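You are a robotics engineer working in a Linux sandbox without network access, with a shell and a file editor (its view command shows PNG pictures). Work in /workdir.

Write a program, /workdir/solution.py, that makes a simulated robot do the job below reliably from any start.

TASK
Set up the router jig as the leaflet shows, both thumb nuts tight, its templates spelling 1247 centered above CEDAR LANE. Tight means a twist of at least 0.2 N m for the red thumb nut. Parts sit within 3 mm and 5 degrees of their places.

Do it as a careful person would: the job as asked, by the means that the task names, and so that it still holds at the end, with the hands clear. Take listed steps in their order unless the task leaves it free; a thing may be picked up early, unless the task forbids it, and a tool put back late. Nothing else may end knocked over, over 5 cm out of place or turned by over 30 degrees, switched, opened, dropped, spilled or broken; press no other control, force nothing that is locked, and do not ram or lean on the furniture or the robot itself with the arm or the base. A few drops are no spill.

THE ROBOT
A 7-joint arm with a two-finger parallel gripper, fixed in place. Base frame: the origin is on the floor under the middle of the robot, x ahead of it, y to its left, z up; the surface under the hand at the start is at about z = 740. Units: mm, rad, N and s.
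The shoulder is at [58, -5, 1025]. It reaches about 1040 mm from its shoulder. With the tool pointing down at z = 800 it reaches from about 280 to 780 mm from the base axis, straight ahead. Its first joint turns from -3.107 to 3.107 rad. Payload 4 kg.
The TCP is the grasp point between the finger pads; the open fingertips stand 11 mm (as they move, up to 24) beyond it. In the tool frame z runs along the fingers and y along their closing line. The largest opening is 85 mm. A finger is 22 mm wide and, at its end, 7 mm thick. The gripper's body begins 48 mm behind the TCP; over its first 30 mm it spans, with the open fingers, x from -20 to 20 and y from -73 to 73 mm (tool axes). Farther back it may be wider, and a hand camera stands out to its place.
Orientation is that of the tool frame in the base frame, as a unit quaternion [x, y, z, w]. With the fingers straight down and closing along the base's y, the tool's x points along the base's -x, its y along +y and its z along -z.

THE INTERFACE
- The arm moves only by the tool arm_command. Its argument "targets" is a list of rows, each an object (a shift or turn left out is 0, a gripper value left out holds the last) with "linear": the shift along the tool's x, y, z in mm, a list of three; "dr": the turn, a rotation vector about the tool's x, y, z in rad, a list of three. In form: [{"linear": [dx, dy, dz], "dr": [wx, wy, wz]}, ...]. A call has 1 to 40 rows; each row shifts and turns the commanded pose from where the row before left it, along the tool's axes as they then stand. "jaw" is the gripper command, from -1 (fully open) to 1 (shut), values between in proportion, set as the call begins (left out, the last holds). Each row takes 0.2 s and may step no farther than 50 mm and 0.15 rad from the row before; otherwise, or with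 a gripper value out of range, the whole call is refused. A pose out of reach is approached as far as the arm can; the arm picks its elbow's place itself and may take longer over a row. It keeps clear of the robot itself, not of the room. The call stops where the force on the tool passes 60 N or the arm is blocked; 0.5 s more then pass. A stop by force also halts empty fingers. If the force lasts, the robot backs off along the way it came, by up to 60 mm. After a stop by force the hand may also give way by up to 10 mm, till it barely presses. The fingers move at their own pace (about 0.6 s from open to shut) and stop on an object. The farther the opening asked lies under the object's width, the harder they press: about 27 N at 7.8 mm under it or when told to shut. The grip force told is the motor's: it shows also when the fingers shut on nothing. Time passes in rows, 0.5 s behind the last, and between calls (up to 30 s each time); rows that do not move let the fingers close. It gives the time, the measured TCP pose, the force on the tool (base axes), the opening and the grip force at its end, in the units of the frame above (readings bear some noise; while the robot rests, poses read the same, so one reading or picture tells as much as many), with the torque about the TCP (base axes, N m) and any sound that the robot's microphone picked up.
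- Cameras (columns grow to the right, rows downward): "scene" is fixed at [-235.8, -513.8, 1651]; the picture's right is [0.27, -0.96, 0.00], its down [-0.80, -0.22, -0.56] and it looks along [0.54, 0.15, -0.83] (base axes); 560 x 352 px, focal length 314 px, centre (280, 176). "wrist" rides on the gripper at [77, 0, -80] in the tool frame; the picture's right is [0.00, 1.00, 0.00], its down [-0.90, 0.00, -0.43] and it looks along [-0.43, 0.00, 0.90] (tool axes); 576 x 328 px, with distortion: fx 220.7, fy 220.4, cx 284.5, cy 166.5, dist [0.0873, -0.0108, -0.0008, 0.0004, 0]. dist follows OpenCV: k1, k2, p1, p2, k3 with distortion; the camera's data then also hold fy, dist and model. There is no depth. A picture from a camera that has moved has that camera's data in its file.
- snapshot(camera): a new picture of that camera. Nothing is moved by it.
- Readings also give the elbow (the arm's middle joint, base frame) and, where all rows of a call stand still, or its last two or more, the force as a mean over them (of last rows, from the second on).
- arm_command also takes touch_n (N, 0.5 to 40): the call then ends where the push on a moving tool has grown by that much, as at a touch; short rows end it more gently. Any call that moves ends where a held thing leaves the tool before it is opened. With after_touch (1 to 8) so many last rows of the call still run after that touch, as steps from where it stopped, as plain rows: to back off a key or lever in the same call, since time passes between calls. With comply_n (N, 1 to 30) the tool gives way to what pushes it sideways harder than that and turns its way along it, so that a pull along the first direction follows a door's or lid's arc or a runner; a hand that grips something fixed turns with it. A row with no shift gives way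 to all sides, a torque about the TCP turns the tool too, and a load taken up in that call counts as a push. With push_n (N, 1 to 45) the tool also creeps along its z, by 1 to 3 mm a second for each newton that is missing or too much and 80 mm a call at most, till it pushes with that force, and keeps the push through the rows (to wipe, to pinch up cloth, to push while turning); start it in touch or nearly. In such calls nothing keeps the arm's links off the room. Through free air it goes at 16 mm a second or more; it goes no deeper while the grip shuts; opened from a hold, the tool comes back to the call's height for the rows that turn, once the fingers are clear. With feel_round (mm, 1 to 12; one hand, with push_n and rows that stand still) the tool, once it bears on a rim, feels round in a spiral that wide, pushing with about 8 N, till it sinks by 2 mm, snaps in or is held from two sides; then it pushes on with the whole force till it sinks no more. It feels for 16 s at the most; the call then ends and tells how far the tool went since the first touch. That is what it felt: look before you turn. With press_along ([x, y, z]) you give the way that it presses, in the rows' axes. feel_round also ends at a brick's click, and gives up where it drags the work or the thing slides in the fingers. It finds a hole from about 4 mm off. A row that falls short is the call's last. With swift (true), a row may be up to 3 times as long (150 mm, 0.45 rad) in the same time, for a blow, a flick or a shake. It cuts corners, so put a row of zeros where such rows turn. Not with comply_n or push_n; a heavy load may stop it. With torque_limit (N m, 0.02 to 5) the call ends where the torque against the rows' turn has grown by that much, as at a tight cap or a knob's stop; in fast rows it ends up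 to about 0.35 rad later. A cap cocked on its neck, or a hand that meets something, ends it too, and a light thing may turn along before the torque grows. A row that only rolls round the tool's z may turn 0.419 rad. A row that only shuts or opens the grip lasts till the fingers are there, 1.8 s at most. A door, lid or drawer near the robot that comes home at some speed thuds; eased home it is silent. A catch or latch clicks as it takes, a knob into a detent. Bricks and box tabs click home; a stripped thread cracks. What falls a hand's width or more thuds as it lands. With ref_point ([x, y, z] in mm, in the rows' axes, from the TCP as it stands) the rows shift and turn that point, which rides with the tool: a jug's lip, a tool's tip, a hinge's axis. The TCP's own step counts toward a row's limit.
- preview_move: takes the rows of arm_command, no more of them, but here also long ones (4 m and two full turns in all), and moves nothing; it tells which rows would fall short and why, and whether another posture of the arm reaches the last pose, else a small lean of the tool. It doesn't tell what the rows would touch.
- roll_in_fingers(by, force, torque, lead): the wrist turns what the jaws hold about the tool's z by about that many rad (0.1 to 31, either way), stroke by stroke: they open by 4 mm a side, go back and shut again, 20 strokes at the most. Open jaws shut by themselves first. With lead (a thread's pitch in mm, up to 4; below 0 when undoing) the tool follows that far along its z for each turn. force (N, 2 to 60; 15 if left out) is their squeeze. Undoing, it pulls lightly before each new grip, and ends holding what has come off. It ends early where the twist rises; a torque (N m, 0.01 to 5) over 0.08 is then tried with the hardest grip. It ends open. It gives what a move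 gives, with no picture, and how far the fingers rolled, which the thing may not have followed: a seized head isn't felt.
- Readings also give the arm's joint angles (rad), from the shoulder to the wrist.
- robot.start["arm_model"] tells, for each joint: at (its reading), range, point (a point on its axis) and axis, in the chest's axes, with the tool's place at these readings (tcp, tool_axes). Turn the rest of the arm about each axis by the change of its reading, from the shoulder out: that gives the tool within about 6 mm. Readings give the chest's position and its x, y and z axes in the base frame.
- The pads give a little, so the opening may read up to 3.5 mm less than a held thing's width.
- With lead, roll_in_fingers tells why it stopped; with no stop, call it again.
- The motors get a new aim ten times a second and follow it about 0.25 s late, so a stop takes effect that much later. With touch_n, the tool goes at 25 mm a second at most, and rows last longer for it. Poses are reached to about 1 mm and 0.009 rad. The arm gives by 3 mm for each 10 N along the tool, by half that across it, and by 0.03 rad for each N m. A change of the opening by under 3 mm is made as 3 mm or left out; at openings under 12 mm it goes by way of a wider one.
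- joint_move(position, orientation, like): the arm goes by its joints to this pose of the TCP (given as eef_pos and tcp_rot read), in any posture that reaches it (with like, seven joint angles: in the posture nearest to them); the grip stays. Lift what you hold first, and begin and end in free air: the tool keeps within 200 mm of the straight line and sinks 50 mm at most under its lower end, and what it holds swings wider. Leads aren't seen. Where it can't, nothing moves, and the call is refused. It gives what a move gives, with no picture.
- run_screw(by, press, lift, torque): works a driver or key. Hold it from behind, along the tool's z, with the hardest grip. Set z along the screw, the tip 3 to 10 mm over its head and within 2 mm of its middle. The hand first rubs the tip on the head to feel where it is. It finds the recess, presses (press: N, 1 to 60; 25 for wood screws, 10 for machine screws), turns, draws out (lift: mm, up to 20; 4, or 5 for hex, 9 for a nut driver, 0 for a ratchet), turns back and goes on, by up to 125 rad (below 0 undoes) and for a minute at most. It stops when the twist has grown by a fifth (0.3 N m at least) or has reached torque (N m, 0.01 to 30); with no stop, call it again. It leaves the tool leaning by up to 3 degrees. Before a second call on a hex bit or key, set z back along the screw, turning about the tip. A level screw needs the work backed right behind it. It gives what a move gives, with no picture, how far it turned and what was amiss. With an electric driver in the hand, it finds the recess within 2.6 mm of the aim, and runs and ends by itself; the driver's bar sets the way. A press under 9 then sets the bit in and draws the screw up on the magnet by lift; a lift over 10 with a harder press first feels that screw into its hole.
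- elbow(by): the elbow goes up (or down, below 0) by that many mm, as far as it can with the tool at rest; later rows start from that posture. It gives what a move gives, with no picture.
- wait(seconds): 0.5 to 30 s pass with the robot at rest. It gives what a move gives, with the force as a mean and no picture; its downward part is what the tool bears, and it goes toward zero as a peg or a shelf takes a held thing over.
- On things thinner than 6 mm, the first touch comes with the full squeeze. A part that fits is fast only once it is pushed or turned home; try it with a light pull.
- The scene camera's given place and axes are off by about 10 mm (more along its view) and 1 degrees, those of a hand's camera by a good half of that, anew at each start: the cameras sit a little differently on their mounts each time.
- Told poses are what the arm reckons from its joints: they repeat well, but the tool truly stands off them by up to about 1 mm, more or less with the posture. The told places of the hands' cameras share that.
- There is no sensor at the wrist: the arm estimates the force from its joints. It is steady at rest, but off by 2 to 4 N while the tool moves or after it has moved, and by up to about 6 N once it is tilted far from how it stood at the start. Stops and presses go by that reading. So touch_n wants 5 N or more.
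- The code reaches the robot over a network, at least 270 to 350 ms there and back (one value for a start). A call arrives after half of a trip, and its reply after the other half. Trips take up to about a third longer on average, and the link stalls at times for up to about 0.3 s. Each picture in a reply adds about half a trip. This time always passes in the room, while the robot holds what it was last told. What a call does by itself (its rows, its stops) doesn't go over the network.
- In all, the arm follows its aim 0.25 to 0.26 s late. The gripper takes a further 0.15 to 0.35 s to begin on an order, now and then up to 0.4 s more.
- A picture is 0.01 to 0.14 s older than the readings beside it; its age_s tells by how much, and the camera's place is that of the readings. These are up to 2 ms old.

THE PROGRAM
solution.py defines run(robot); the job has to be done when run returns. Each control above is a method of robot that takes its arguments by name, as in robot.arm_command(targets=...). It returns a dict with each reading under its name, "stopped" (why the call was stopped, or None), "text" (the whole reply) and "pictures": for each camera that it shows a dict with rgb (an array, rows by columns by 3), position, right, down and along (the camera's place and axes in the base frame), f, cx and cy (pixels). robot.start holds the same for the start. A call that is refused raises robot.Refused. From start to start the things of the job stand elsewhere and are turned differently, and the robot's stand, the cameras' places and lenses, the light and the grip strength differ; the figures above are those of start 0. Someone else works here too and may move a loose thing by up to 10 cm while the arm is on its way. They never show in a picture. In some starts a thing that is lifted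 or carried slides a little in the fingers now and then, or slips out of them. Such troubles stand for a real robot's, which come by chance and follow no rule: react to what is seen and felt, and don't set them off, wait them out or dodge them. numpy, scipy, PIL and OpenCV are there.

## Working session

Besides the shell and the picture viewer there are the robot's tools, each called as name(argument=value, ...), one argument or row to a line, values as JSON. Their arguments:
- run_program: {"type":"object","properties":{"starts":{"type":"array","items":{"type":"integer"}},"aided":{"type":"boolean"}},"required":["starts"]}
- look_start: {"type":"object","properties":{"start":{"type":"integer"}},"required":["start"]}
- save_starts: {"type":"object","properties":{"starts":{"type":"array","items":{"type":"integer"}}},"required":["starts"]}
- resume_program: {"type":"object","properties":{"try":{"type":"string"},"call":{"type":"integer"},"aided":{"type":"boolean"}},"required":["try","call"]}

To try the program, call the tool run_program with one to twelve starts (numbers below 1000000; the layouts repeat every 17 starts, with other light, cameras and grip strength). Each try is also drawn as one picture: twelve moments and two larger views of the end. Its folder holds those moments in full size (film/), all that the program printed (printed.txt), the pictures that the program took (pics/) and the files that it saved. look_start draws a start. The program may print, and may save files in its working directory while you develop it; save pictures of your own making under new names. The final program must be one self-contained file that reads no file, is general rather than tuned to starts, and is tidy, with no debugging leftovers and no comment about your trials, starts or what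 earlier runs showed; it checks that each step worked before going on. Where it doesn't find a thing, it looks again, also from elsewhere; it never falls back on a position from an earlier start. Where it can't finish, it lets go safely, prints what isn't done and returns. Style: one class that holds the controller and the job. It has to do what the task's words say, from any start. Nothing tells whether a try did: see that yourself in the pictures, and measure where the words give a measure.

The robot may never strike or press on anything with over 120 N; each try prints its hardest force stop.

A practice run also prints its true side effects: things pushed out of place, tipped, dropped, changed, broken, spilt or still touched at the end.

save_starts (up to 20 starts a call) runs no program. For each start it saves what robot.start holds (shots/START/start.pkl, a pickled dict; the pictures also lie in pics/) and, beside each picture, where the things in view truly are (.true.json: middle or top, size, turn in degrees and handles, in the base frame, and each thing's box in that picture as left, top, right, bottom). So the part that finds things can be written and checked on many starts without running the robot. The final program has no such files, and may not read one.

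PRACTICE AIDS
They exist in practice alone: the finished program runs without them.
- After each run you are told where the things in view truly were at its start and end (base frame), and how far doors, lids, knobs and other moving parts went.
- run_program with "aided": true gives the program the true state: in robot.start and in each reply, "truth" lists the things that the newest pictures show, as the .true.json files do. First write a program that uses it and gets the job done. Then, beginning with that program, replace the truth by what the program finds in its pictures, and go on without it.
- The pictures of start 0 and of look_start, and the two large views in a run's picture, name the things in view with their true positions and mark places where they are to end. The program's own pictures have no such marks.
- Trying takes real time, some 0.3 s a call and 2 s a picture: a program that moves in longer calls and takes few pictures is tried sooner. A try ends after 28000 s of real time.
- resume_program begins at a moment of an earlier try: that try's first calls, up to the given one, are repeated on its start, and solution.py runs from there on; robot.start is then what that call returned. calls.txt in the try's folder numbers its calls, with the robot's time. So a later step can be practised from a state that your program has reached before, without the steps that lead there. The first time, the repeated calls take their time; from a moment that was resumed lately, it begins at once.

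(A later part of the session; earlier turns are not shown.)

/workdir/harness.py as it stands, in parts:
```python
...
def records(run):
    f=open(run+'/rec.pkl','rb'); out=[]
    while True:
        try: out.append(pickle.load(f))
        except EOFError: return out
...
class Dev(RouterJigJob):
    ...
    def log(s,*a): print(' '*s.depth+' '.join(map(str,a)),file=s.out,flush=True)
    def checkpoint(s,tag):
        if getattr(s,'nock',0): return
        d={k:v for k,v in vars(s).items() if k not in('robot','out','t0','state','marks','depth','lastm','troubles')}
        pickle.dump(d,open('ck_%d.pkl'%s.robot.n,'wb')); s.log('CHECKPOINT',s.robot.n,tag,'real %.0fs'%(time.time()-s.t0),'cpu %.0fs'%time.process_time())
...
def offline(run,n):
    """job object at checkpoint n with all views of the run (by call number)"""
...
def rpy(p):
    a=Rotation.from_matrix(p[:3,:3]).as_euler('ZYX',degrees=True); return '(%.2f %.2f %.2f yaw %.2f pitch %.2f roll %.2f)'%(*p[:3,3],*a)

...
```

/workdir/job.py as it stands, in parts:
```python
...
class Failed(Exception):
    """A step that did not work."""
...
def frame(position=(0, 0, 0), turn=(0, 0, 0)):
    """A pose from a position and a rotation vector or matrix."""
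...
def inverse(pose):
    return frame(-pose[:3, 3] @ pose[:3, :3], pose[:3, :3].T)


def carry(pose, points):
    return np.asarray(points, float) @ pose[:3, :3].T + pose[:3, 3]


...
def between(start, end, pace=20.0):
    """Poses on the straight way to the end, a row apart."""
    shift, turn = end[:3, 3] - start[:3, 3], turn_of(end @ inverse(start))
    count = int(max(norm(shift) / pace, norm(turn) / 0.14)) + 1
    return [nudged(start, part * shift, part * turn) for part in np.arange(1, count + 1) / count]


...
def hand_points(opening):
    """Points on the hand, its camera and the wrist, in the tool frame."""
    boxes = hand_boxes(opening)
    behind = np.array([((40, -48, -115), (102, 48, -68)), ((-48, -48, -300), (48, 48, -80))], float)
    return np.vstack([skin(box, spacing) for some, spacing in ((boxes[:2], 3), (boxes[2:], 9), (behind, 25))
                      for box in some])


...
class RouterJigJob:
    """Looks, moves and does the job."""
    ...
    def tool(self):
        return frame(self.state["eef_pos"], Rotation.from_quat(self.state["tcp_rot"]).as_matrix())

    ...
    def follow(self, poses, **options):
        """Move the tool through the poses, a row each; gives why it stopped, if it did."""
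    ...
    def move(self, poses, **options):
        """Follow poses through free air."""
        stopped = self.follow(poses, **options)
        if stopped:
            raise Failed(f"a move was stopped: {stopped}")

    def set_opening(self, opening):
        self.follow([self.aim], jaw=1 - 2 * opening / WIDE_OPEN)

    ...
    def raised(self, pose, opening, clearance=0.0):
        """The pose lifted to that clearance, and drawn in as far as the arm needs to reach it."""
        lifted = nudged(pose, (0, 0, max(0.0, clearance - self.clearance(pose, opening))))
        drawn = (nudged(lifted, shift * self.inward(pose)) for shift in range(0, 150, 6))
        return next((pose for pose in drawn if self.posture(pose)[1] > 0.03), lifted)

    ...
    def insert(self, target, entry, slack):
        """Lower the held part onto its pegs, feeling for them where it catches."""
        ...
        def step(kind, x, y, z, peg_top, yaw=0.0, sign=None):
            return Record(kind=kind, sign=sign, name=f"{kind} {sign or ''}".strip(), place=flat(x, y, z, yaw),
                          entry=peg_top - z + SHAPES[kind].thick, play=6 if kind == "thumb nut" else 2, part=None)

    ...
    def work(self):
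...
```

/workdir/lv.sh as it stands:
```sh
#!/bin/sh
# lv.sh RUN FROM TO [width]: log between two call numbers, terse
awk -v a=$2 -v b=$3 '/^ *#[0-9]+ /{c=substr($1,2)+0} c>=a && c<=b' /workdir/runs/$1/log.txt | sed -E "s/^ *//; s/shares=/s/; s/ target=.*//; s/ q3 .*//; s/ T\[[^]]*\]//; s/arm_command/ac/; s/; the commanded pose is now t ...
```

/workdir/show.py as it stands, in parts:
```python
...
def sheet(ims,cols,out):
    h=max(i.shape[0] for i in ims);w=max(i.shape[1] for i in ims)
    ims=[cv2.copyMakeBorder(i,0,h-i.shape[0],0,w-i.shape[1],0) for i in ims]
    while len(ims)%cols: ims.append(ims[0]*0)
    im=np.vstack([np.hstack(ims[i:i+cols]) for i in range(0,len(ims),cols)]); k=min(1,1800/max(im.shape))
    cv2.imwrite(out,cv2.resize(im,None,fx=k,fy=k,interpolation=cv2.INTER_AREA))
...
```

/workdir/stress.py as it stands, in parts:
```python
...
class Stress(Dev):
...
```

resume_program(
  try="051_start458",
  call=248,
)

```text
start 458: the program ran to its end; ended at 733 s after 87 calls; force stops 0; side effects: none; picture: runs/057_start458/film.png
truly, at the start (base frame, mm): router jig bed middle [538.0, -357.0, 775.0], turned -135.0 degrees; narrow pin rail middle [372.0, -191.0, 764.0], turned -135.0 degrees; wide pin rail middle [408.0, -227.0, 764.0], turned -135.0 degrees; narrow pin rail middle [510.0, -217.0, 762.0], turned -136.0 degrees; clamp bar middle [834.0, -151.0, 753.0], turned 135.0 degrees; clamp bar middle [369.0, -671.0, 749.0], turned 135.0 degrees; number one template middle [723.0, -40.0, 753.0], turned -135.0 degrees; number two template middle [264.0, -504.0, 753.0], turned -137.0 degrees; number four template middle [597.0, -44.0, 753.0], turned 46.0 degrees; number seven template middle [175.0, -609.0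, 753.0], turned -138.0 degrees; letter c template middle [164.0, -486.0, 753.0], turned -137.0 degrees; letter e template middle [744.0, 89.0, 750.0], turned -148.0 degrees; letter d template middle [314.0, -586.0, 753.0], turned -64.0 degrees; letter a template middle [740.0, -142.0, 753.0], turned -135.0 degrees; letter r template middle [207.0, -445.0, 753.0], turned -137.0 degrees; letter l template middle [650.0, 69.0, 753.0], turned -117.0 degrees
truly, at the end (base frame, mm): router jig bed middle [538.0, -357.0, 775.0], turned -135.0 degrees; narrow pin rail middle [495.0, -315.0, 787.0], turned -135.0 degrees; wide pin rail middle [538.0, -358.0, 787.0], turned -135.0 degrees; narrow pin rail middle [581.0, -399.0, 787.0], turned -135.0 degrees; clamp bar middle [684.0, -212.0, 794.0], turned 45.0 degrees; clamp bar middle [394.0, -502.0, 794.0], turned 45.0 degrees; number one template middle [723.0, -40.0, 753.0], turned -135.0 degrees; number two template middle [264.0, -504.0, 753.0], turned -137.0 degrees; number four template middle [597.0, -44.0, 753.0], turned 46.0 degrees; number seven template middle [175.0, -609.0, 753.0], turned -138.0 degrees; letter c template middle [164.0, -486.0, 753.0], turned -137.0 degrees; letter e template middle [744.0, 89.0, 750.0], turned -148.0 degrees; letter d template middle [314.0, -586.0, 753.0], turned -64.0 degrees; letter a template middle [740.0, -142.0, 753.0], turned -135.0 degrees; letter r template middle [207.0, -445.0, 753.0], turned -137.0 degrees; letter l template middle [650.0, 69.0, 753.0], turned -117.0 degrees
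The clamp bar takes another try, as the fingers did not close on it.
The clamp bar takes another try, as it is no longer where it was.
The clamp bar takes another try, as a move was stopped: stopped in row 6: the held thing left the tool; the commanded pose is now the measured one.
ok clamp bar
```

```bash
cd /workdir; sh lv.sh 057_start458 0 75 170 | grep -E "locate|plan|touch_n|TOUCH|fit|jaw: 1|FAILED|draw_in|release|TEXT" | head -40
```

```text
< locate   (315.43 112.93 -29.01 yaw 176.69 pitch 0.00 roll -9.93)
< plan  <hold=(0.00 -2.12 16.15 y0.00 t174.27) opening=33 depth=6.35 cost=4.04
< fit clamp bar <(394.74 -660.19 750.07 y41.59 t9.93) score=0.73 s[0.73 0.88 0.  ]> 
#13 603s ac[2] {touch_n: 12.0} -> [393.3, -658.9, 783.2] F[-1.4, 0.5, -0.8] w33.1
#14 605s ac[6] {touch_n: 6.0} -> [393.7, -659.4, 772.7] F[-1.0, 0.4, 0.8] w33.1
TEXT stopped in row 6: TOUCH
#15 607s ac[1] {jaw: 1.0} -> [393.8, -659.8, 773.9] F[-1.0, -0.7, 1.4] w0.0
FAILED in pick : the fingers did not close on it
< locate   (315.91 132.86 -28.85 yaw 177.40 pitch 0.00 roll -8.15)
< plan  <hold=(24.00 0.00 16.65 y0.00 t180.00) opening=32 depth=7.15 cost=7.39
< fit clamp bar <(408.10 -675.13 750.25 y42.37 t8.15) score=0.92 s[0.92 0.96 0.  ]> 
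#47 656s ac[2] {touch_n: 12.0} -> [422.1, -655.8, 782.9] F[-1.6, 1.0, 0.2] w32.5
#48 658s ac[6] {touch_n: 6.0} -> [424.5, -656.4, 766.8] F[-1.1, 0.4, 0.7] w32.5
#49 659s ac[1] {jaw: 1.0} -> [424.7, -656.9, 767.8] F[-1.1, 0.1, 0.9] w24.4
TEXT stopped in row 6: the held thing left the tool
FAILED in insert : a move was stopped: stopped in row 6: the held thing left the tool
< locate   (290.14 81.42 -13.15 yaw 165.63 pitch -5.57 roll -0.00)
< plan  <hold=(0.00 0.00 15.30 y0.00 t180.00) opening=32 depth=8.50 cost=0.43
< fit clamp bar <(390.55 -619.87 765.93 y30.55 t5.58) score=0.97 s[0.97 0.98 0.  ]> 
#68 698s ac[2] {touch_n: 12.0} -> [387.4, -620.8, 798.1] F[-1.7, 0.6, 0.2] w31.9
#69 700s ac[6] {touch_n: 6.0} -> [389.4, -621.1, 782.0] F[-1.7, 0.9, 0.5] w31.9
#70 702s ac[1] {jaw: 1.0} -> [389.2, -621.1, 781.9] F[-2.0, 1.1, 0.5] w24.1
< fit clamp bar <(393.29 -501.51 826.66 y-44.84 t0.10) score=0.93 s[0.93 0.81 0.  ]> 
```

```bash
cd /workdir; cat > stress5.py <<'E'
"""dev only: lets the bars fall on the way, to practise the recovery"""
from stress import *
class Bars(Stress):
    def install(s,step):
        s.rng=getattr(s,'rng',None) or np.random.default_rng(int(abs(s.jig[0,3]*1000+s.jig[1,3]*77))%100000)
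        s.todrop=step.kind=='clamp bar'
        Dev.install(s,step)
    def line_up(s,target,entry):
        if s.todrop and s.rng.random()<0.5:   # early in the lift
            s.todrop=False; w=s.held.way.width; a=s.raised(s.aim,w); mid=between(s.aim,a,1)[int(s.rng.uniform(.4,1)*(len(between(s.aim,a,1))-1))]
            s.move(between(s.aim,mid)); s.checkpoint('drop'); s.follow([mid],jaw=1-2*(w+4)/85); s.set_opening(0)
            s.log('DROP',s.held.kind,s.held.sign,rpy(inverse(s.jig)@mid@s.held.grip)); raise Failed('dropped on purpose')
        Stress.line_up(s,target,entry)
    def steps(s): return RouterJigJob.steps()[:5]
    def check_all(s,steps): pass
E
cat > solution.py <<'E'
import sys; sys.path.insert(0,'/workdir')
from stress5 import *
def run(robot):
    Bars(robot).work()
E
```

```text
(no output)
```

run_program(
  starts=[215,216,217,218,219,220,221,222,223,224],
)

```text
start 215: the program ran to its end; ended at 952 s after 347 calls; force stops 0; side effects: none; picture: runs/058_start215/film.png
truly, at the start (base frame, mm): router jig bed middle [483.0, 78.0, 775.0], turned -90.0 degrees; narrow pin rail middle [248.0, 78.0, 764.0], turned -90.0 degrees; wide pin rail middle [299.0, 78.0, 764.0], turned -90.0 degrees; narrow pin rail middle [350.0, 78.0, 764.0], turned -90.0 degrees; clamp bar middle [578.0, 414.0, 751.0], turned -7.0 degrees; clamp bar middle [554.0, -282.0, 753.0], turned -179.0 degrees; number one template middle [390.0, 433.0, 753.0], turned -90.0 degrees; number two template middle [352.0, -218.0, 753.0], turned 167.0 degrees; number four template middle [281.0, 369.0, 753.0], turned 55.0 degrees; number seven template middle [398.0, -344.0, 753.0], turned -89.0 degrees; letter c template middle [316.0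, -285.0, 753.0], turned -89.0 degrees; letter e template middle [274.0, 527.0, 753.0], turned -163.0 degrees; letter d template middle [480.0, -223.0, 753.0], turned -89.0 degrees; letter a template middle [518.0, 523.0, 753.0], turned 177.0 degrees; letter r template middle [285.0, -222.0, 753.0], turned 176.0 degrees; letter l template middle [308.0, 433.0, 753.0], turned -90.0 degrees
truly, at the end (base frame, mm): router jig bed middle [483.0, 78.0, 775.0], turned -91.0 degrees; narrow pin rail middle [423.0, 79.0, 787.0], turned -91.0 degrees; wide pin rail middle [483.0, 79.0, 787.0], turned -91.0 degrees; narrow pin rail middle [543.0, 78.0, 787.0], turned -91.0 degrees; clamp bar middle [485.0, 284.0, 794.0], turned -91.0 degrees; clamp bar middle [481.0, -126.0, 794.0], turned 89.0 degrees; number one template middle [390.0, 433.0, 753.0], turned -90.0 degrees; number two template middle [352.0, -218.0, 753.0], turned 167.0 degrees; number four template middle [281.0, 369.0, 753.0], turned 55.0 degrees; number seven template middle [398.0, -344.0, 753.0], turned -89.0 degrees; letter c template middle [316.0, -285.0, 753.0], turned -89.0 degrees; letter e template middle [274.0, 527.0, 753.0], turned -163.0 degrees; letter d template middle [480.0, -223.0, 753.0], turned -89.0 degrees; letter a template middle [518.0, 523.0, 753.0], turned 177.0 degrees; letter r template middle [285.0, -222.0, 753.0], turned 176.0 degrees; letter l template middle [308.0, 433.0, 753.0], turned -90.0 degrees
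The clamp bar takes another try, as dropped on purpose.
The clamp bar takes another try, as the fingers met something.
The clamp bar takes another try, as it is no longer where it was.
The clamp bar takes another try, as dropped on purpose.
The jig is set up: 1247 above CEDAR LANE, both nuts tight.

start 216: the program ran to its end; ended at 631 s after 246 calls; force stops 0; side effects: none; picture: runs/058_start216/film.png
truly, at the start (base frame, mm): router jig bed middle [483.0, -22.0, 775.0], turned -90.0 degrees; narrow pin rail middle [258.0, -36.0, 764.0], turned -90.0 degrees; wide pin rail middle [308.0, -36.0, 764.0], turned -90.0 degrees; narrow pin rail middle [360.0, -36.0, 764.0], turned -90.0 degrees; clamp bar middle [560.0, 357.0, 753.0], turned -159.0 degrees; clamp bar middle [546.0, -377.0, 753.0], turned -180.0 degrees; number one template middle [390.0, 333.0, 753.0], turned -90.0 degrees; number two template middle [390.0, -317.0, 753.0], turned -90.0 degrees; number four template middle [304.0, 249.0, 753.0], turned -144.0 degrees; number seven template middle [390.0, -437.0, 753.0], turned -90.0 degrees; letter c template middle [308.0, -377.0, 753.0], turned -90.0 degrees; letter e template middle [308.0, 393.0, 753.0], turned -90.0 degrees; letter d template middle [473.0, -317.0, 753.0], turned -90.0 degrees; letter a template middle [473.0, 273.0, 753.0], turned -90.0 degrees; letter r template middle [291.0, -322.0, 753.0], turned 111.0 degrees; letter l template middle [308.0, 333.0, 753.0], turned -90.0 degrees
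truly, at the end (base frame, mm): router jig bed middle [484.0, -22.0, 775.0], turned -90.0 degrees; narrow pin rail middle [424.0, -22.0, 787.0], turned -90.0 degrees; wide pin rail middle [485.0, -23.0, 787.0], turned -90.0 degrees; narrow pin rail middle [544.0, -22.0, 787.0], turned -90.0 degrees; clamp bar middle [486.0, 182.0, 794.0], turned 90.0 degrees; clamp bar middle [483.0, -228.0, 794.0], turned -91.0 degrees; number one template middle [390.0, 333.0, 753.0], turned -90.0 degrees; number two template middle [390.0, -317.0, 753.0], turned -90.0 degrees; number four template middle [304.0, 249.0, 753.0], turned -144.0 degrees; number seven template middle [390.0, -437.0, 753.0], turned -90.0 degrees; letter c template middle [308.0, -377.0, 753.0], turned -90.0 degrees; letter e template middle [308.0, 393.0, 753.0], turned -90.0 degrees; letter d template middle [473.0, -317.0, 753.0], turned -90.0 degrees; letter a template middle [473.0, 273.0, 753.0], turned -90.0 degrees; letter r template middle [291.0, -322.0, 753.0], turned 111.0 degrees; letter l template middle [308.0, 333.0, 753.0], turned -90.0 degrees
The clamp bar takes another try, as dropped on purpose.
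The clamp bar takes another try, as dropped on purpose.
The jig is set up: 1247 above CEDAR LANE, both nuts tight.

start 217: the program ran to its end; ended at 1142 s after 422 calls; force stops 0; side effects: none; picture: runs/058_start217/film.png
truly, at the start (base frame, mm): router jig bed middle [432.0, -322.0, 775.0], turned -135.0 degrees; narrow pin rail middle [261.0, -168.0, 764.0], turned -133.0 degrees; wide pin rail middle [298.0, -203.0, 764.0], turned -133.0 degrees; narrow pin rail middle [335.0, -238.0, 764.0], turned -133.0 degrees; clamp bar middle [799.0, -35.0, 752.0], turned 109.0 degrees; clamp bar middle [225.0, -617.0, 753.0], turned 135.0 degrees; number one template middle [617.0, -5.0, 753.0], turned -135.0 degrees; number two template middle [158.0, -465.0, 753.0], turned -135.0 degrees; number four template middle [499.0, 0.0, 753.0], turned -83.0 degrees; number seven template middle [78.0, -558.0, 753.0], turned 101.0 degrees; letter c template middle [98.0, -431.0, 753.0], turned -54.0 degrees; letter e template middle [602.0, 95.0, 753.0], turned -135.0 degrees; letter d template middle [179.0, -554.0, 753.0], turned 141.0 degrees; letter a template middle [652.0, -151.0, 753.0], turned -60.0 degrees; letter r template middle [64.0, -362.0, 750.0], turned -25.0 degrees; letter l template middle [559.0, 53.0, 753.0], turned -135.0 degrees
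truly, at the end (base frame, mm): router jig bed middle [432.0, -322.0, 775.0], turned -135.0 degrees; narrow pin rail middle [390.0, -279.0, 787.0], turned -135.0 degrees; wide pin rail middle [432.0, -321.0, 787.0], turned -135.0 degrees; narrow pin rail middle [474.0, -364.0, 787.0], turned -135.0 degrees; clamp bar middle [596.0, -319.0, 745.0], turned 137.0 degrees; clamp bar middle [577.0, -177.0, 794.0], turned -135.0 degrees; number one template middle [617.0, -5.0, 753.0], turned -135.0 degrees; number two template middle [158.0, -465.0, 753.0], turned -135.0 degrees; number four template middle [499.0, 0.0, 753.0], turned -83.0 degrees; number seven template middle [78.0, -558.0, 753.0], turned 101.0 degrees; letter c template middle [98.0, -431.0, 753.0], turned -54.0 degrees; letter e template middle [602.0, 95.0, 753.0], turned -135.0 degrees; letter d template middle [179.0, -554.0, 753.0], turned 141.0 degrees; letter a template middle [652.0, -151.0, 753.0], turned -60.0 degrees; letter r template middle [64.0, -362.0, 750.0], turned -25.0 degrees; letter l template middle [559.0, 53.0, 753.0], turned -135.0 degrees
The clamp bar takes another try, as dropped on purpose.
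The clamp bar takes another try, as dropped on purpose.
The clamp bar takes another try, as the arm does not reach it.
The clamp bar takes another try, as the arm does not reach it.
The clamp bar takes another try, as the arm does not reach it.
The clamp bar takes another try, as the arm does not reach it.
The clamp bar takes another try, as the arm does not reach it.
The clamp bar takes another try, as the arm does not reach it.
The clamp bar takes another try, as the arm does not reach it.
The clamp bar takes another try, as the arm does not reach it.
The clamp bar takes another try, as the arm does not reach it.
The clamp bar takes another try, as the arm does not reach it.
The clamp bar takes another try, as the arm does not reach it.
The clamp bar takes another try, as the arm does not reach it.
The clamp bar takes another try, as the arm does not reach it.
The clamp bar takes another try, as the arm does not reach it.
The clamp bar takes another try, as the arm does not reach it.
The clamp bar takes another try, as the arm does not reach it.
The clamp bar takes another try, as the arm does not reach it.
The clamp bar takes another try, as the arm does not reach it.
The clamp bar takes another try, as the arm does not reach it.
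Stopped, as the arm does not reach it. Not done: clamp bar.

start 218: the program ran to its end; ended at 587 s after 246 calls; force stops 0; side effects: none; picture: runs/058_start218/film.png
truly, at the start (base frame, mm): router jig bed middle [467.0, -357.0, 775.0], turned -135.0 degrees; narrow pin rail middle [312.0, -179.0, 764.0], turned -134.0 degrees; wide pin rail middle [349.0, -215.0, 764.0], turned -134.0 degrees; narrow pin rail middle [385.0, -250.0, 764.0], turned -134.0 degrees; clamp bar middle [763.0, -151.0, 753.0], turned 135.0 degrees; clamp bar middle [222.0, -713.0, 753.0], turned -67.0 degrees; number one template middle [653.0, -40.0, 753.0], turned -135.0 degrees; number two template middle [193.0, -500.0, 753.0], turned -135.0 degrees; number four template middle [552.0, -25.0, 753.0], turned -135.0 degrees; number seven template middle [108.0, -585.0, 753.0], turned -135.0 degrees; letter c template middle [93.0, -484.0, 753.0], turned -135.0 degrees; letter e template middle [625.0, 86.0, 753.0], turned -129.0 degrees; letter d template middle [233.0, -564.0, 753.0], turned 89.0 degrees; letter a template middle [669.0, -142.0, 753.0], turned -135.0 degrees; letter r template middle [135.0, -442.0, 753.0], turned -135.0 degrees; letter l template middle [595.0, 18.0, 753.0], turned -135.0 degrees
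truly, at the end (base frame, mm): router jig bed middle [467.0, -357.0, 775.0], turned -135.0 degrees; narrow pin rail middle [425.0, -314.0, 787.0], turned -135.0 degrees; wide pin rail middle [468.0, -357.0, 787.0], turned -135.0 degrees; narrow pin rail middle [509.0, -399.0, 787.0], turned -135.0 degrees; clamp bar middle [613.0, -212.0, 794.0], turned 46.0 degrees; clamp bar middle [322.0, -502.0, 794.0], turned -135.0 degrees; number one template middle [653.0, -40.0, 753.0], turned -135.0 degrees; number two template middle [193.0, -500.0, 753.0], turned -135.0 degrees; number four template middle [552.0, -25.0, 753.0], turned -135.0 degrees; number seven template middle [108.0, -585.0, 753.0], turned -135.0 degrees; letter c template middle [93.0, -484.0, 753.0], turned -135.0 degrees; letter e template middle [625.0, 86.0, 753.0], turned -129.0 degrees; letter d template middle [233.0, -564.0, 753.0], turned 89.0 degrees; letter a template middle [669.0, -142.0, 753.0], turned -135.0 degrees; letter r template middle [135.0, -442.0, 753.0], turned -135.0 degrees; letter l template middle [595.0, 18.0, 753.0], turned -135.0 degrees
The clamp bar takes another try, as dropped on purpose.
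The clamp bar takes another try, as dropped on purpose.
The jig is set up: 1247 above CEDAR LANE, both nuts tight.

start 219: the program ran to its end; ended at 702 s after 324 calls; force stops 0; side effects: none; picture: runs/058_start219/film.png
truly, at the start (base frame, mm): router jig bed middle [467.0, -357.0, 775.0], turned -135.0 degrees; narrow pin rail middle [289.0, -204.0, 764.0], turned -133.0 degrees; wide pin rail middle [326.0, -239.0, 764.0], turned -133.0 degrees; narrow pin rail middle [363.0, -274.0, 764.0], turned -133.0 degrees; clamp bar middle [852.0, -101.0, 753.0], turned 149.0 degrees; clamp bar middle [238.0, -711.0, 753.0], turned -64.0 degrees; number one template middle [668.0, -38.0, 753.0], turned -133.0 degrees; number two template middle [311.0, -616.0, 753.0], turned -79.0 degrees; number four template middle [541.0, -6.0, 753.0], turned 166.0 degrees; number seven template middle [101.0, -587.0, 753.0], turned -134.0 degrees; letter c template middle [83.0, -487.0, 753.0], turned -134.0 degrees; letter e template middle [611.0, 108.0, 750.0], turned 56.0 degrees; letter d template middle [203.0, -603.0, 753.0], turned -24.0 degrees; letter a template middle [677.0, -152.0, 753.0], turned -54.0 degrees; letter r template middle [124.0, -444.0, 753.0], turned -134.0 degrees; letter l template middle [608.0, 18.0, 753.0], turned -133.0 degrees
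truly, at the end (base frame, mm): router jig bed middle [467.0, -357.0, 775.0], turned -135.0 degrees; narrow pin rail middle [425.0, -314.0, 787.0], turned -135.0 degrees; wide pin rail middle [467.0, -356.0, 787.0], turned -135.0 degrees; narrow pin rail middle [510.0, -399.0, 787.0], turned -135.0 degrees; clamp bar middle [656.0, -293.0, 783.0], turned 27.0 degrees; clamp bar middle [238.0, -711.0, 753.0], turned -64.0 degrees; number one template middle [668.0, -38.0, 753.0], turned -133.0 degrees; number two template middle [311.0, -616.0, 753.0], turned -79.0 degrees; number four template middle [541.0, -6.0, 753.0], turned 166.0 degrees; number seven template middle [101.0, -587.0, 753.0], turned -134.0 degrees; letter c template middle [83.0, -487.0, 753.0], turned -134.0 degrees; letter e template middle [611.0, 108.0, 750.0], turned 56.0 degrees; letter d template middle [203.0, -603.0, 753.0], turned -24.0 degrees; letter a template middle [677.0, -152.0, 753.0], turned -54.0 degrees; letter r template middle [124.0, -444.0, 753.0], turned -134.0 degrees; letter l template middle [608.0, 18.0, 753.0], turned -133.0 degrees
The clamp bar takes another try, as dropped on purpose.
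The clamp bar takes another try, as the arm does not reach it.
The clamp bar takes another try, as the arm does not reach it.
The clamp bar takes another try, as the arm does not reach it.
The clamp bar takes another try, as the arm does not reach it.
The clamp bar takes another try, as the arm does not reach it.
The clamp bar takes another try, as the arm does not reach it.
The clamp bar takes another try, as the arm does not reach it.
The clamp bar takes another try, as the arm does not reach it.
The clamp bar takes another try, as the arm does not reach it.
The clamp bar takes another try, as the arm does not reach it.
The clamp bar takes another try, as the arm does not reach it.
The clamp bar takes another try, as the arm does not reach it.
The clamp bar takes another try, as the arm does not reach it.
The clamp bar takes another try, as the arm does not reach it.
The clamp bar takes another try, as the arm does not reach it.
The clamp bar takes another try, as the arm does not reach it.
The clamp bar takes another try, as the arm does not reach it.
The clamp bar takes another try, as the arm does not reach it.
The clamp bar takes another try, as the arm does not reach it.
Stopped, as the arm does not reach it. Not done: clamp bar, clamp bar.

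start 220: the program ran to its end; ended at 613 s after 264 calls; force stops 0; side effects: none; picture: runs/058_start220/film.png
truly, at the start (base frame, mm): router jig bed middle [538.0, -357.0, 775.0], turned -135.0 degrees; narrow pin rail middle [372.0, -191.0, 764.0], turned -135.0 degrees; wide pin rail middle [408.0, -227.0, 764.0], turned -135.0 degrees; narrow pin rail middle [510.0, -217.0, 762.0], turned -136.0 degrees; clamp bar middle [834.0, -151.0, 753.0], turned 135.0 degrees; clamp bar middle [369.0, -671.0, 749.0], turned 135.0 degrees; number one template middle [723.0, -40.0, 753.0], turned -135.0 degrees; number two template middle [264.0, -504.0, 753.0], turned -137.0 degrees; number four template middle [597.0, -44.0, 753.0], turned 46.0 degrees; number seven template middle [175.0, -609.0, 753.0], turned -138.0 degrees; letter c template middle [164.0, -486.0, 753.0], turned -137.0 degrees; letter e template middle [744.0, 89.0, 750.0], turned -148.0 degrees; letter d template middle [314.0, -586.0, 753.0], turned -64.0 degrees; letter a template middle [740.0, -142.0, 753.0], turned -135.0 degrees; letter r template middle [207.0, -445.0, 753.0], turned -137.0 degrees; letter l template middle [650.0, 69.0, 753.0], turned -117.0 degrees
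truly, at the end (base frame, mm): router jig bed middle [538.0, -357.0, 775.0], turned -135.0 degrees; narrow pin rail middle [495.0, -315.0, 787.0], turned -135.0 degrees; wide pin rail middle [537.0, -357.0, 787.0], turned -135.0 degrees; narrow pin rail middle [580.0, -399.0, 787.0], turned -135.0 degrees; clamp bar middle [683.0, -212.0, 794.0], turned 45.0 degrees; clamp bar middle [393.0, -503.0, 794.0], turned -135.0 degrees; number one template middle [723.0, -40.0, 753.0], turned -135.0 degrees; number two template middle [264.0, -504.0, 753.0], turned -137.0 degrees; number four template middle [597.0, -44.0, 753.0], turned 46.0 degrees; number seven template middle [175.0, -609.0, 753.0], turned -138.0 degrees; letter c template middle [164.0, -486.0, 753.0], turned -137.0 degrees; letter e template middle [744.0, 89.0, 750.0], turned -148.0 degrees; letter d template middle [314.0, -586.0, 753.0], turned -64.0 degrees; letter a template middle [740.0, -142.0, 753.0], turned -135.0 degrees; letter r template middle [207.0, -445.0, 753.0], turned -137.0 degrees; letter l template middle [650.0, 69.0, 753.0], turned -117.0 degrees
The clamp bar takes another try, as dropped on purpose.
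The clamp bar takes another try, as dropped on purpose.
The jig is set up: 1247 above CEDAR LANE, both nuts tight.

start 221: the program ran to its end; ended at 672 s after 273 calls; force stops 0; side effects: none; picture: runs/058_start221/film.png
truly, at the start (base frame, mm): router jig bed middle [397.0, -357.0, 775.0], turned -135.0 degrees; narrow pin rail middle [230.0, -191.0, 764.0], turned -135.0 degrees; wide pin rail middle [266.0, -227.0, 764.0], turned -135.0 degrees; narrow pin rail middle [303.0, -263.0, 764.0], turned -135.0 degrees; clamp bar middle [692.0, -151.0, 753.0], turned 135.0 degrees; clamp bar middle [186.0, -658.0, 753.0], turned 137.0 degrees; number one template middle [582.0, -40.0, 753.0], turned -135.0 degrees; number two template middle [113.0, -508.0, 753.0], turned -133.0 degrees; number four template middle [455.0, -37.0, 753.0], turned 155.0 degrees; number seven template middle [31.0, -596.0, 753.0], turned -133.0 degrees; letter c template middle [29.0, -500.0, 753.0], turned 46.0 degrees; letter e template middle [566.0, 60.0, 753.0], turned -135.0 degrees; letter d template middle [153.0, -594.0, 753.0], turned -78.0 degrees; letter a template middle [598.0, -142.0, 753.0], turned -135.0 degrees; letter r template middle [53.0, -452.0, 753.0], turned -133.0 degrees; letter l template middle [487.0, 57.0, 751.0], turned -159.0 degrees
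truly, at the end (base frame, mm): router jig bed middle [397.0, -357.0, 775.0], turned -135.0 degrees; narrow pin rail middle [354.0, -315.0, 787.0], turned -135.0 degrees; wide pin rail middle [396.0, -357.0, 787.0], turned -135.0 degrees; narrow pin rail middle [439.0, -399.0, 787.0], turned -135.0 degrees; clamp bar middle [542.0, -212.0, 794.0], turned 45.0 degrees; clamp bar middle [251.0, -502.0, 794.0], turned 45.0 degrees; number two template middle [113.0, -508.0, 753.0], turned -133.0 degrees; number four template middle [455.0, -37.0, 753.0], turned 155.0 degrees; number seven template middle [31.0, -596.0, 753.0], turned -133.0 degrees; letter c template middle [29.0, -500.0, 753.0], turned 46.0 degrees; letter d template middle [153.0, -594.0, 753.0], turned -78.0 degrees; letter a template middle [598.0, -142.0, 753.0], turned -135.0 degrees; letter r template middle [53.0, -452.0, 753.0], turned -133.0 degrees; letter a template middle [72.0, -552.0, 753.0], turned -133.0 degrees; letter e template middle [-69.0, -506.0, 751.0], turned 124.0 degrees; red thumb nut middle [92.0, -652.0, 755.0], turned 47.0 degrees
The clamp bar takes another try, as dropped on purpose.
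The clamp bar takes another try, as dropped on purpose.
The jig is set up: 1247 above CEDAR LANE, both nuts tight.

start 222: the program ran to its end; ended at 1180 s after 535 calls; force stops 0; side effects: none; picture: runs/058_start222/film.png
truly, at the start (base frame, mm): router jig bed middle [483.0, 78.0, 775.0], turned -90.0 degrees; narrow pin rail middle [258.0, 82.0, 764.0], turned -90.0 degrees; wide pin rail middle [309.0, 83.0, 764.0], turned -90.0 degrees; narrow pin rail middle [360.0, 83.0, 764.0], turned -90.0 degrees; clamp bar middle [554.0, 541.0, 752.0], turned -177.0 degrees; clamp bar middle [546.0, -288.0, 753.0], turned 178.0 degrees; number one template middle [390.0, 433.0, 753.0], turned -90.0 degrees; number two template middle [406.0, -222.0, 753.0], turned 97.0 degrees; number four template middle [308.0, 373.0, 753.0], turned -90.0 degrees; number seven template middle [504.0, -293.0, 753.0], turned -4.0 degrees; letter c template middle [299.0, -243.0, 753.0], turned -158.0 degrees; letter e template middle [289.0, 537.0, 751.0], turned -66.0 degrees; letter d template middle [475.0, -225.0, 753.0], turned -92.0 degrees; letter a template middle [473.0, 373.0, 753.0], turned -90.0 degrees; letter r template middle [381.0, -347.0, 753.0], turned -57.0 degrees; letter l template middle [308.0, 433.0, 753.0], turned -90.0 degrees
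truly, at the end (base frame, mm): router jig bed middle [482.0, 78.0, 775.0], turned -90.0 degrees; narrow pin rail middle [422.0, 79.0, 787.0], turned -90.0 degrees; wide pin rail middle [483.0, 79.0, 787.0], turned -90.0 degrees; narrow pin rail middle [543.0, 79.0, 787.0], turned -90.0 degrees; clamp bar middle [483.0, 284.0, 794.0], turned 90.0 degrees; clamp bar middle [492.0, -165.0, 745.0], turned 90.0 degrees; number one template middle [390.0, 433.0, 753.0], turned -90.0 degrees; number two template middle [406.0, -228.0, 753.0], turned 86.0 degrees; number four template middle [308.0, 373.0, 753.0], turned -90.0 degrees; number seven template middle [504.0, -293.0, 753.0], turned -4.0 degrees; letter c template middle [299.0, -243.0, 753.0], turned -158.0 degrees; letter e template middle [289.0, 537.0, 751.0], turned -66.0 degrees; letter d template middle [475.0, -225.0, 753.0], turned -92.0 degrees; letter a template middle [473.0, 373.0, 753.0], turned -90.0 degrees; letter r template middle [381.0, -347.0, 753.0], turned -57.0 degrees; letter l template middle [308.0, 433.0, 753.0], turned -90.0 degrees
The clamp bar takes another try, as it is not seen under the hand.
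The clamp bar takes another try, as it is no longer where it was.
The clamp bar takes another try, as dropped on purpose.
The clamp bar takes another try, as dropped on purpose.
The clamp bar takes another try, as it is no longer where it was.
The clamp bar takes another try, as the fingers met something.
The clamp bar takes another try, as the fingers met something.
The clamp bar takes another try, as the fingers met something.
The clamp bar takes another try, as the fingers met something.
The clamp bar takes another try, as the fingers met something.
The clamp bar takes another try, as the fingers met something.
The clamp bar takes another try, as the fingers met something.
The clamp bar takes another try, as the fingers met something.
The clamp bar takes another try, as the fingers met something.
The clamp bar takes another try, as the fingers met something.
The clamp bar takes another try, as the fingers met something.
The clamp bar takes another try, as the fingers met something.
The clamp bar takes another try, as the fingers met something.
The clamp bar takes another try, as a move was stopped: the arm was blocked (hand on something outside); the commanded pose is now the measured one.
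The clamp bar takes another try, as the fingers met something.
The clamp bar takes another try, as the fingers met something.
The clamp bar takes another try, as a move was stopped: the arm fell short.
The clamp bar takes another try, as a move was stopped: the arm fell short.
Stopped, as a move was stopped: the arm fell short. Not done: clamp bar.

start 223: the program ran to its end; ended at 535 s after 222 calls; force stops 0; side effects: none; picture: runs/058_start223/film.png
truly, at the start (base frame, mm): router jig bed middle [397.0, -428.0, 775.0], turned -135.0 degrees; narrow pin rail middle [365.0, -125.0, 763.0], turned 44.0 degrees; wide pin rail middle [273.0, -281.0, 764.0], turned -138.0 degrees; narrow pin rail middle [307.0, -319.0, 764.0], turned -138.0 degrees; clamp bar middle [692.0, -221.0, 753.0], turned 135.0 degrees; clamp bar middle [159.0, -782.0, 753.0], turned -162.0 degrees; number one template middle [582.0, -111.0, 753.0], turned -135.0 degrees; number two template middle [108.0, -562.0, 753.0], turned -131.0 degrees; number four template middle [482.0, -96.0, 753.0], turned -135.0 degrees; number seven template middle [77.0, -687.0, 753.0], turned 60.0 degrees; letter c template middle [7.0, -554.0, 753.0], turned -131.0 degrees; letter e template middle [594.0, 20.0, 752.0], turned -90.0 degrees; letter d template middle [142.0, -631.0, 753.0], turned 129.0 degrees; letter a template middle [598.0, -212.0, 753.0], turned -135.0 degrees; letter r template middle [46.0, -509.0, 753.0], turned -131.0 degrees; letter l template middle [524.0, -53.0, 753.0], turned -135.0 degrees
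truly, at the end (base frame, mm): router jig bed middle [397.0, -428.0, 775.0], turned -135.0 degrees; narrow pin rail middle [354.0, -385.0, 787.0], turned 45.0 degrees; wide pin rail middle [396.0, -428.0, 787.0], turned -135.0 degrees; narrow pin rail middle [439.0, -470.0, 787.0], turned -135.0 degrees; clamp bar middle [542.0, -283.0, 794.0], turned -135.0 degrees; clamp bar middle [252.0, -573.0, 794.0], turned -135.0 degrees; number one template middle [582.0, -111.0, 753.0], turned -135.0 degrees; number two template middle [108.0, -562.0, 753.0], turned -131.0 degrees; number four template middle [482.0, -96.0, 753.0], turned -135.0 degrees; number seven template middle [77.0, -687.0, 753.0], turned 60.0 degrees; letter c template middle [7.0, -554.0, 753.0], turned -131.0 degrees; letter e template middle [594.0, 20.0, 752.0], turned -90.0 degrees; letter d template middle [142.0, -631.0, 753.0], turned 129.0 degrees; letter a template middle [598.0, -212.0, 753.0], turned -136.0 degrees; letter r template middle [46.0, -509.0, 753.0], turned -131.0 degrees; letter l template middle [524.0, -53.0, 753.0], turned -135.0 degrees
The clamp bar takes another try, as dropped on purpose.
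The clamp bar takes another try, as dropped on purpose.
The jig is set up: 1247 above CEDAR LANE, both nuts tight.

start 224: the program ran to its end; ended at 527 s after 223 calls; force stops 0; side effects: none; picture: runs/058_start224/film.png
truly, at the start (base frame, mm): router jig bed middle [397.0, -357.0, 775.0], turned -135.0 degrees; narrow pin rail middle [214.0, -197.0, 764.0], turned -132.0 degrees; wide pin rail middle [252.0, -231.0, 764.0], turned -132.0 degrees; narrow pin rail middle [290.0, -265.0, 764.0], turned -132.0 degrees; clamp bar middle [692.0, -151.0, 753.0], turned 135.0 degrees; clamp bar middle [204.0, -688.0, 752.0], turned 115.0 degrees; number one template middle [582.0, -40.0, 753.0], turned -135.0 degrees; number two template middle [122.0, -500.0, 753.0], turned -135.0 degrees; number four template middle [482.0, -25.0, 753.0], turned -135.0 degrees; number seven template middle [-9.0, -567.0, 753.0], turned -31.0 degrees; letter c template middle [22.0, -484.0, 753.0], turned -135.0 degrees; letter e template middle [589.0, 71.0, 753.0], turned -55.0 degrees; letter d template middle [163.0, -600.0, 753.0], turned 41.0 degrees; letter a template middle [591.0, -149.0, 753.0], turned -67.0 degrees; letter r template middle [64.0, -442.0, 753.0], turned -135.0 degrees; letter l template middle [489.0, 55.0, 752.0], turned 49.0 degrees
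truly, at the end (base frame, mm): router jig bed middle [397.0, -357.0, 775.0], turned -135.0 degrees; narrow pin rail middle [355.0, -314.0, 787.0], turned -135.0 degrees; wide pin rail middle [397.0, -357.0, 787.0], turned -135.0 degrees; narrow pin rail middle [439.0, -399.0, 787.0], turned -135.0 degrees; clamp bar middle [542.0, -212.0, 794.0], turned 45.0 degrees; clamp bar middle [252.0, -502.0, 794.0], turned -135.0 degrees; number one template middle [582.0, -40.0, 753.0], turned -135.0 degrees; number two template middle [122.0, -500.0, 753.0], turned -135.0 degrees; number four template middle [482.0, -25.0, 753.0], turned -135.0 degrees; number seven template middle [-9.0, -567.0, 753.0], turned -31.0 degrees; letter c template middle [22.0, -484.0, 753.0], turned -135.0 degrees; letter e template middle [589.0, 71.0, 753.0], turned -55.0 degrees; letter d template middle [163.0, -600.0, 753.0], turned 41.0 degrees; letter a template middle [591.0, -149.0, 753.0], turned -67.0 degrees; letter r template middle [64.0, -442.0, 753.0], turned -135.0 degrees; letter l template middle [489.0, 55.0, 752.0], turned 49.0 degrees
The clamp bar takes another try, as dropped on purpose.
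The clamp bar takes another try, as dropped on purpose.
The jig is set up: 1247 above CEDAR LANE, both nuts tight.
```

```bash
cd /workdir; grep -h DROP runs/058_start2{17,19,22}/log.txt; grep -n "blocked\|fell short" runs/058_start222/log.txt | head -4 | cut -c1-150; n=$(grep -B1 "arm was blocked" runs/058_start222/log.txt | head -1 | sed -E 's/ *#([0-9]+).*/\1/'); sh lv.sh 058_start222 $((n-8)) $((n+2)) 200; sh lv.sh 058_start222 515 535 170 | grep -E "^#|TEXT|plan|locate" | tail -14; python -c "
import cv2,show
show.sheet([cv2.imread('runs/058_start%d/film.png'%s)[600:] for s in (217,219,222)],1,'v/a.png')"
```

```text
  DROP clamp bar None (354.86 63.36 31.48 yaw -180.00 pitch -0.09 roll -0.01)
  DROP clamp bar None (-108.57 161.65 64.67 yaw 123.17 pitch 2.38 roll 0.69) v 0
  DROP clamp bar None (-183.30 88.28 60.84 yaw 92.60 pitch 0.81 roll -14.95) v 70
  DROP clamp bar None (-463.14 168.07 44.18 yaw -166.79 pitch 0.05 roll -0.01)
  DROP clamp bar None (227.67 14.69 57.34 yaw -104.31 pitch 0.02 roll 0.01) v 127
982:       TEXT the wrist leant on something, up to 60 N | hardest press of base, trunk or arm so far: 59 N | stops so far: 1 | stopped: the arm was b
983:  FAILED in approach : a move was stopped: the arm was blocked (hand on something outside); the commanded pose is now the measured one
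1072:  FAILED in approach : a move was stopped: the arm fell short
1074: FAILED in install : a move was stopped: the arm fell short
#483 1076s ac[3]  -> [454.5, -88.2, 867.7] F[0.2, -1.4, 0.5] w85.2
< find  <clamp bar (492.62 -163.97 750.99 y179.62 t0.00)> 
#485 1078s ac[2]  -> [467.4, -126.2, 840.3] F[-0.6, 0.1, -0.9] w85.2
#487 1080s ac[3]  -> [435.4, -210.4, 840.7] F[-2.1, -2.4, 0.3] w85.2
< locate   (242.05 9.37 -29.05 yaw -90.52 pitch 0.00 roll 5.57)
< plan  <hold=(-38.40 1.13 17.54 y2.18 t142.66) opening=32 depth=7.61 cost=72.76
#489 1085s ac[4]  -> [435.1, -209.7, 874.9] F[-0.6, -0.7, -0.8] w85.2
#490 1094s joint_move  -> [534.1, -180.0, 871.1] F[1.0, -0.8, -0.3] w85.2
TEXT the wrist leant on something, up to 60 N | hardest press of base, trunk or arm so far: 59 N | stops so far: 1 | stopped: the arm was blocked (hand on something outside)
#491 1097s joint_move  -> [510.1, -165.2, 867.6] F[-0.5, 0.0, -0.7] w85.2
#520 1153s ac[1]  -> [506.8, -158.7, 814.7] F[-0.6, 0.1, -1.2] w32.4
#521 1155s ac[3]  -> [506.1, -158.4, 855.5] F[-0.3, 1.0, -0.6] w32.4
#522 1158s joint_move  -> [427.9, -173.9, 867.3] F[0.2, -2.4, -1.4] w32.4
#523 1160s ac[1] {jaw: -1.0} -> [428.2, -174.0, 867.5] F[0.1, -2.2, -1.3] w85.2
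#525 1162s ac[3]  -> [454.3, -87.5, 867.0] F[-1.3, -0.2, -2.2] w85.2
#527 1164s ac[2]  -> [467.4, -126.2, 840.2] F[-0.3, -0.7, -1.1] w85.2
#529 1166s ac[3]  -> [434.9, -210.2, 840.5] F[0.4, -1.1, -0.1] w85.2
< locate   (241.91 9.42 -29.27 yaw -90.44 pitch 0.00 roll 17.25)
< plan  <hold=(0.00 1.12 17.43 y180.00 t177.14) opening=32 depth=5.74 cost=78.25
#531 1171s ac[3]  -> [434.3, -210.2, 858.5] F[0.5, -0.4, -1.2] w85.2
#532 1174s joint_move  -> [492.4, -149.3, 861.6] F[0.0, -1.5, 0.8] w85.2
#533 1176s ac[5] {jaw: 0.25} -> [493.0, -150.5, 816.1] F[-4.0, -0.7, 21.1] w32.1
#534 1178s ac[4]  -> [492.3, -149.3, 848.5] F[-1.7, 0.8, 0.1] w32.1
#535 1180s ac[6]  -> [492.3, -148.9, 961.5] F[-0.4, -1.7, 1.6] w32.1
```

View /workdir/v/a.png

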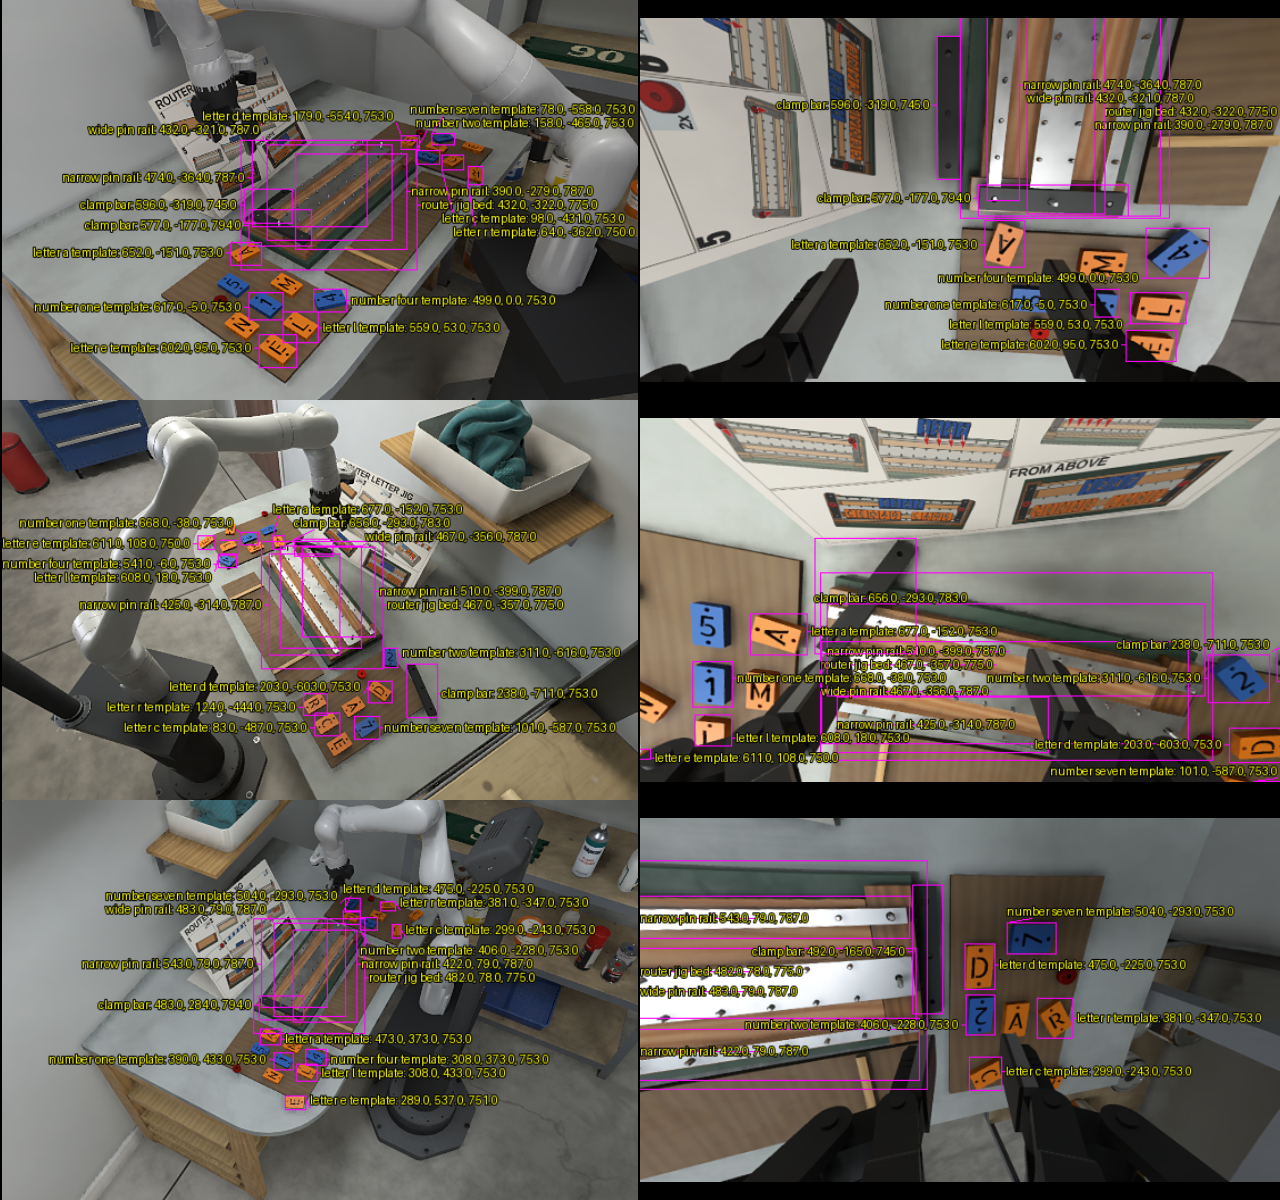

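```bash
cd /workdir; ls runs/058_start222 | tr '\n' ' ' | cut -c1-300; echo; python - <<'E'
from harness import *
import glob
run='058_start222'; ck=max(int(f.split('_')[-1][:-4]) for f in glob.glob('runs/%s/ck_*.pkl'%run))
j,V=offline(run,ck); R=records('runs/'+run)
for n in (489,490,491):
    name,k,r=R[n]; j.state=r; T=inverse(j.jig)@j.tool(); P=carry(T,hand_points(85))
    print(n,name,rpy(T),'z axis',T[:3,2],'wrist',carry(T,(0,0,-300)),'max y',P[P[:,1].argmax()],'elbow',carry(inverse(j.jig),r['elbow']),r['joint angles'])
    if name=='joint_move': G=inverse(j.jig)@frame(k['position'],Rotation.from_quat(k['orientation']).as_matrix()); print('   goal',rpy(G),G[:3,2],np.round(k['like'],2))
print(R[490][2]['text'][-500:])
E
python -c "
import cv2,glob,show
f=sorted(glob.glob('runs/058_start222/film/*')); print(f[-3:]); show.sheet([cv2.imread(x) for x in f[-3:]]+[cv2.imread('shots/460/pics/000_scene.png')],2,'v/a.png')"
```

```text
calls.txt ck_0.pkl ck_102.pkl ck_115.pkl ck_128.pkl ck_174.pkl ck_175.pkl ck_177.pkl ck_201.pkl ck_226.pkl ck_240.pkl ck_242.pkl ck_244.pkl ck_39.pkl ck_53.pkl ck_74.pkl ck_89.pkl film film.png log.txt pics printed.txt rec.pkl solution.py 

489 arm_command (287.93 -47.73 94.78 yaw 89.57 pitch -11.60 roll -179.96) z axis [ 0.    0.2  -0.98] wrist [ 287.69 -108.03  388.66] max y [240.62  38.87 181.93] elbow [ 177.86 -289.82  630.77] [-0.614, 0.407, -0.028, 2.002, -0.185, 0.572, 0.733]
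490 joint_move (258.36 51.31 90.99 yaw -58.47 pitch -25.51 roll 163.76) z axis [-0.02 -0.5  -0.87] wrist [264.98 200.92 350.94] max y [284.64 257.02 318.15] elbow [180.22 -78.81 463.89] [-0.274, 1.021, 0.044, 0.89, 0.094, 1.737, -2.356]
   goal (240.54 71.99 95.83 yaw -92.57 pitch -37.19 roll -176.60) [ 0.03 -0.61 -0.8 ] [-0.22  1.19  0.    0.57  0.18  2.01 -2.92]
491 joint_move (243.53 27.33 87.49 yaw -89.98 pitch -11.25 roll -179.78) z axis [ 0.   -0.2  -0.98] wrist [242.37  85.84 381.73] max y [290.36 132.97 372.54] elbow [ 158.22 -160.69  563.98] [-0.278, 0.709, 0.061, 1.443, 0.028, 1.176, -2.824]
   goal (243.82 28.09 87.35 yaw -90.00 pitch -11.45 roll 180.00) [-0.   -0.2  -0.98] [-0.31  0.71  0.    1.44  0.07  1.18 -2.86]
0.248]
contact_force: [1.0, -0.8, -0.3]
torque: [0.39, 0.06, 0.02]
width: 85.2
finger_force: 0.1
joint angles: [-0.274, 1.021, 0.044, 0.89, 0.094, 1.737, -2.356]
elbow: [403.9, -102.0, 1244.0]
the wrist leant on something, up to 60 N
chest position: [-0.1, -0.1, 1024.7]
chest axes: [[1.0, 0.0, 0.0], [0.0, 1.0, 0.0], [0.0, 0.0, 1.0]]
hardest press of base, trunk or arm so far: 59 N
stops so far: 1
stopped: the arm was blocked (hand on something outside); the commanded pose is now the measured one
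['runs/058_start222/film/09_878s.png', 'runs/058_start222/film/10_1032s.png', 'runs/058_start222/film/11_1180s.png']
```

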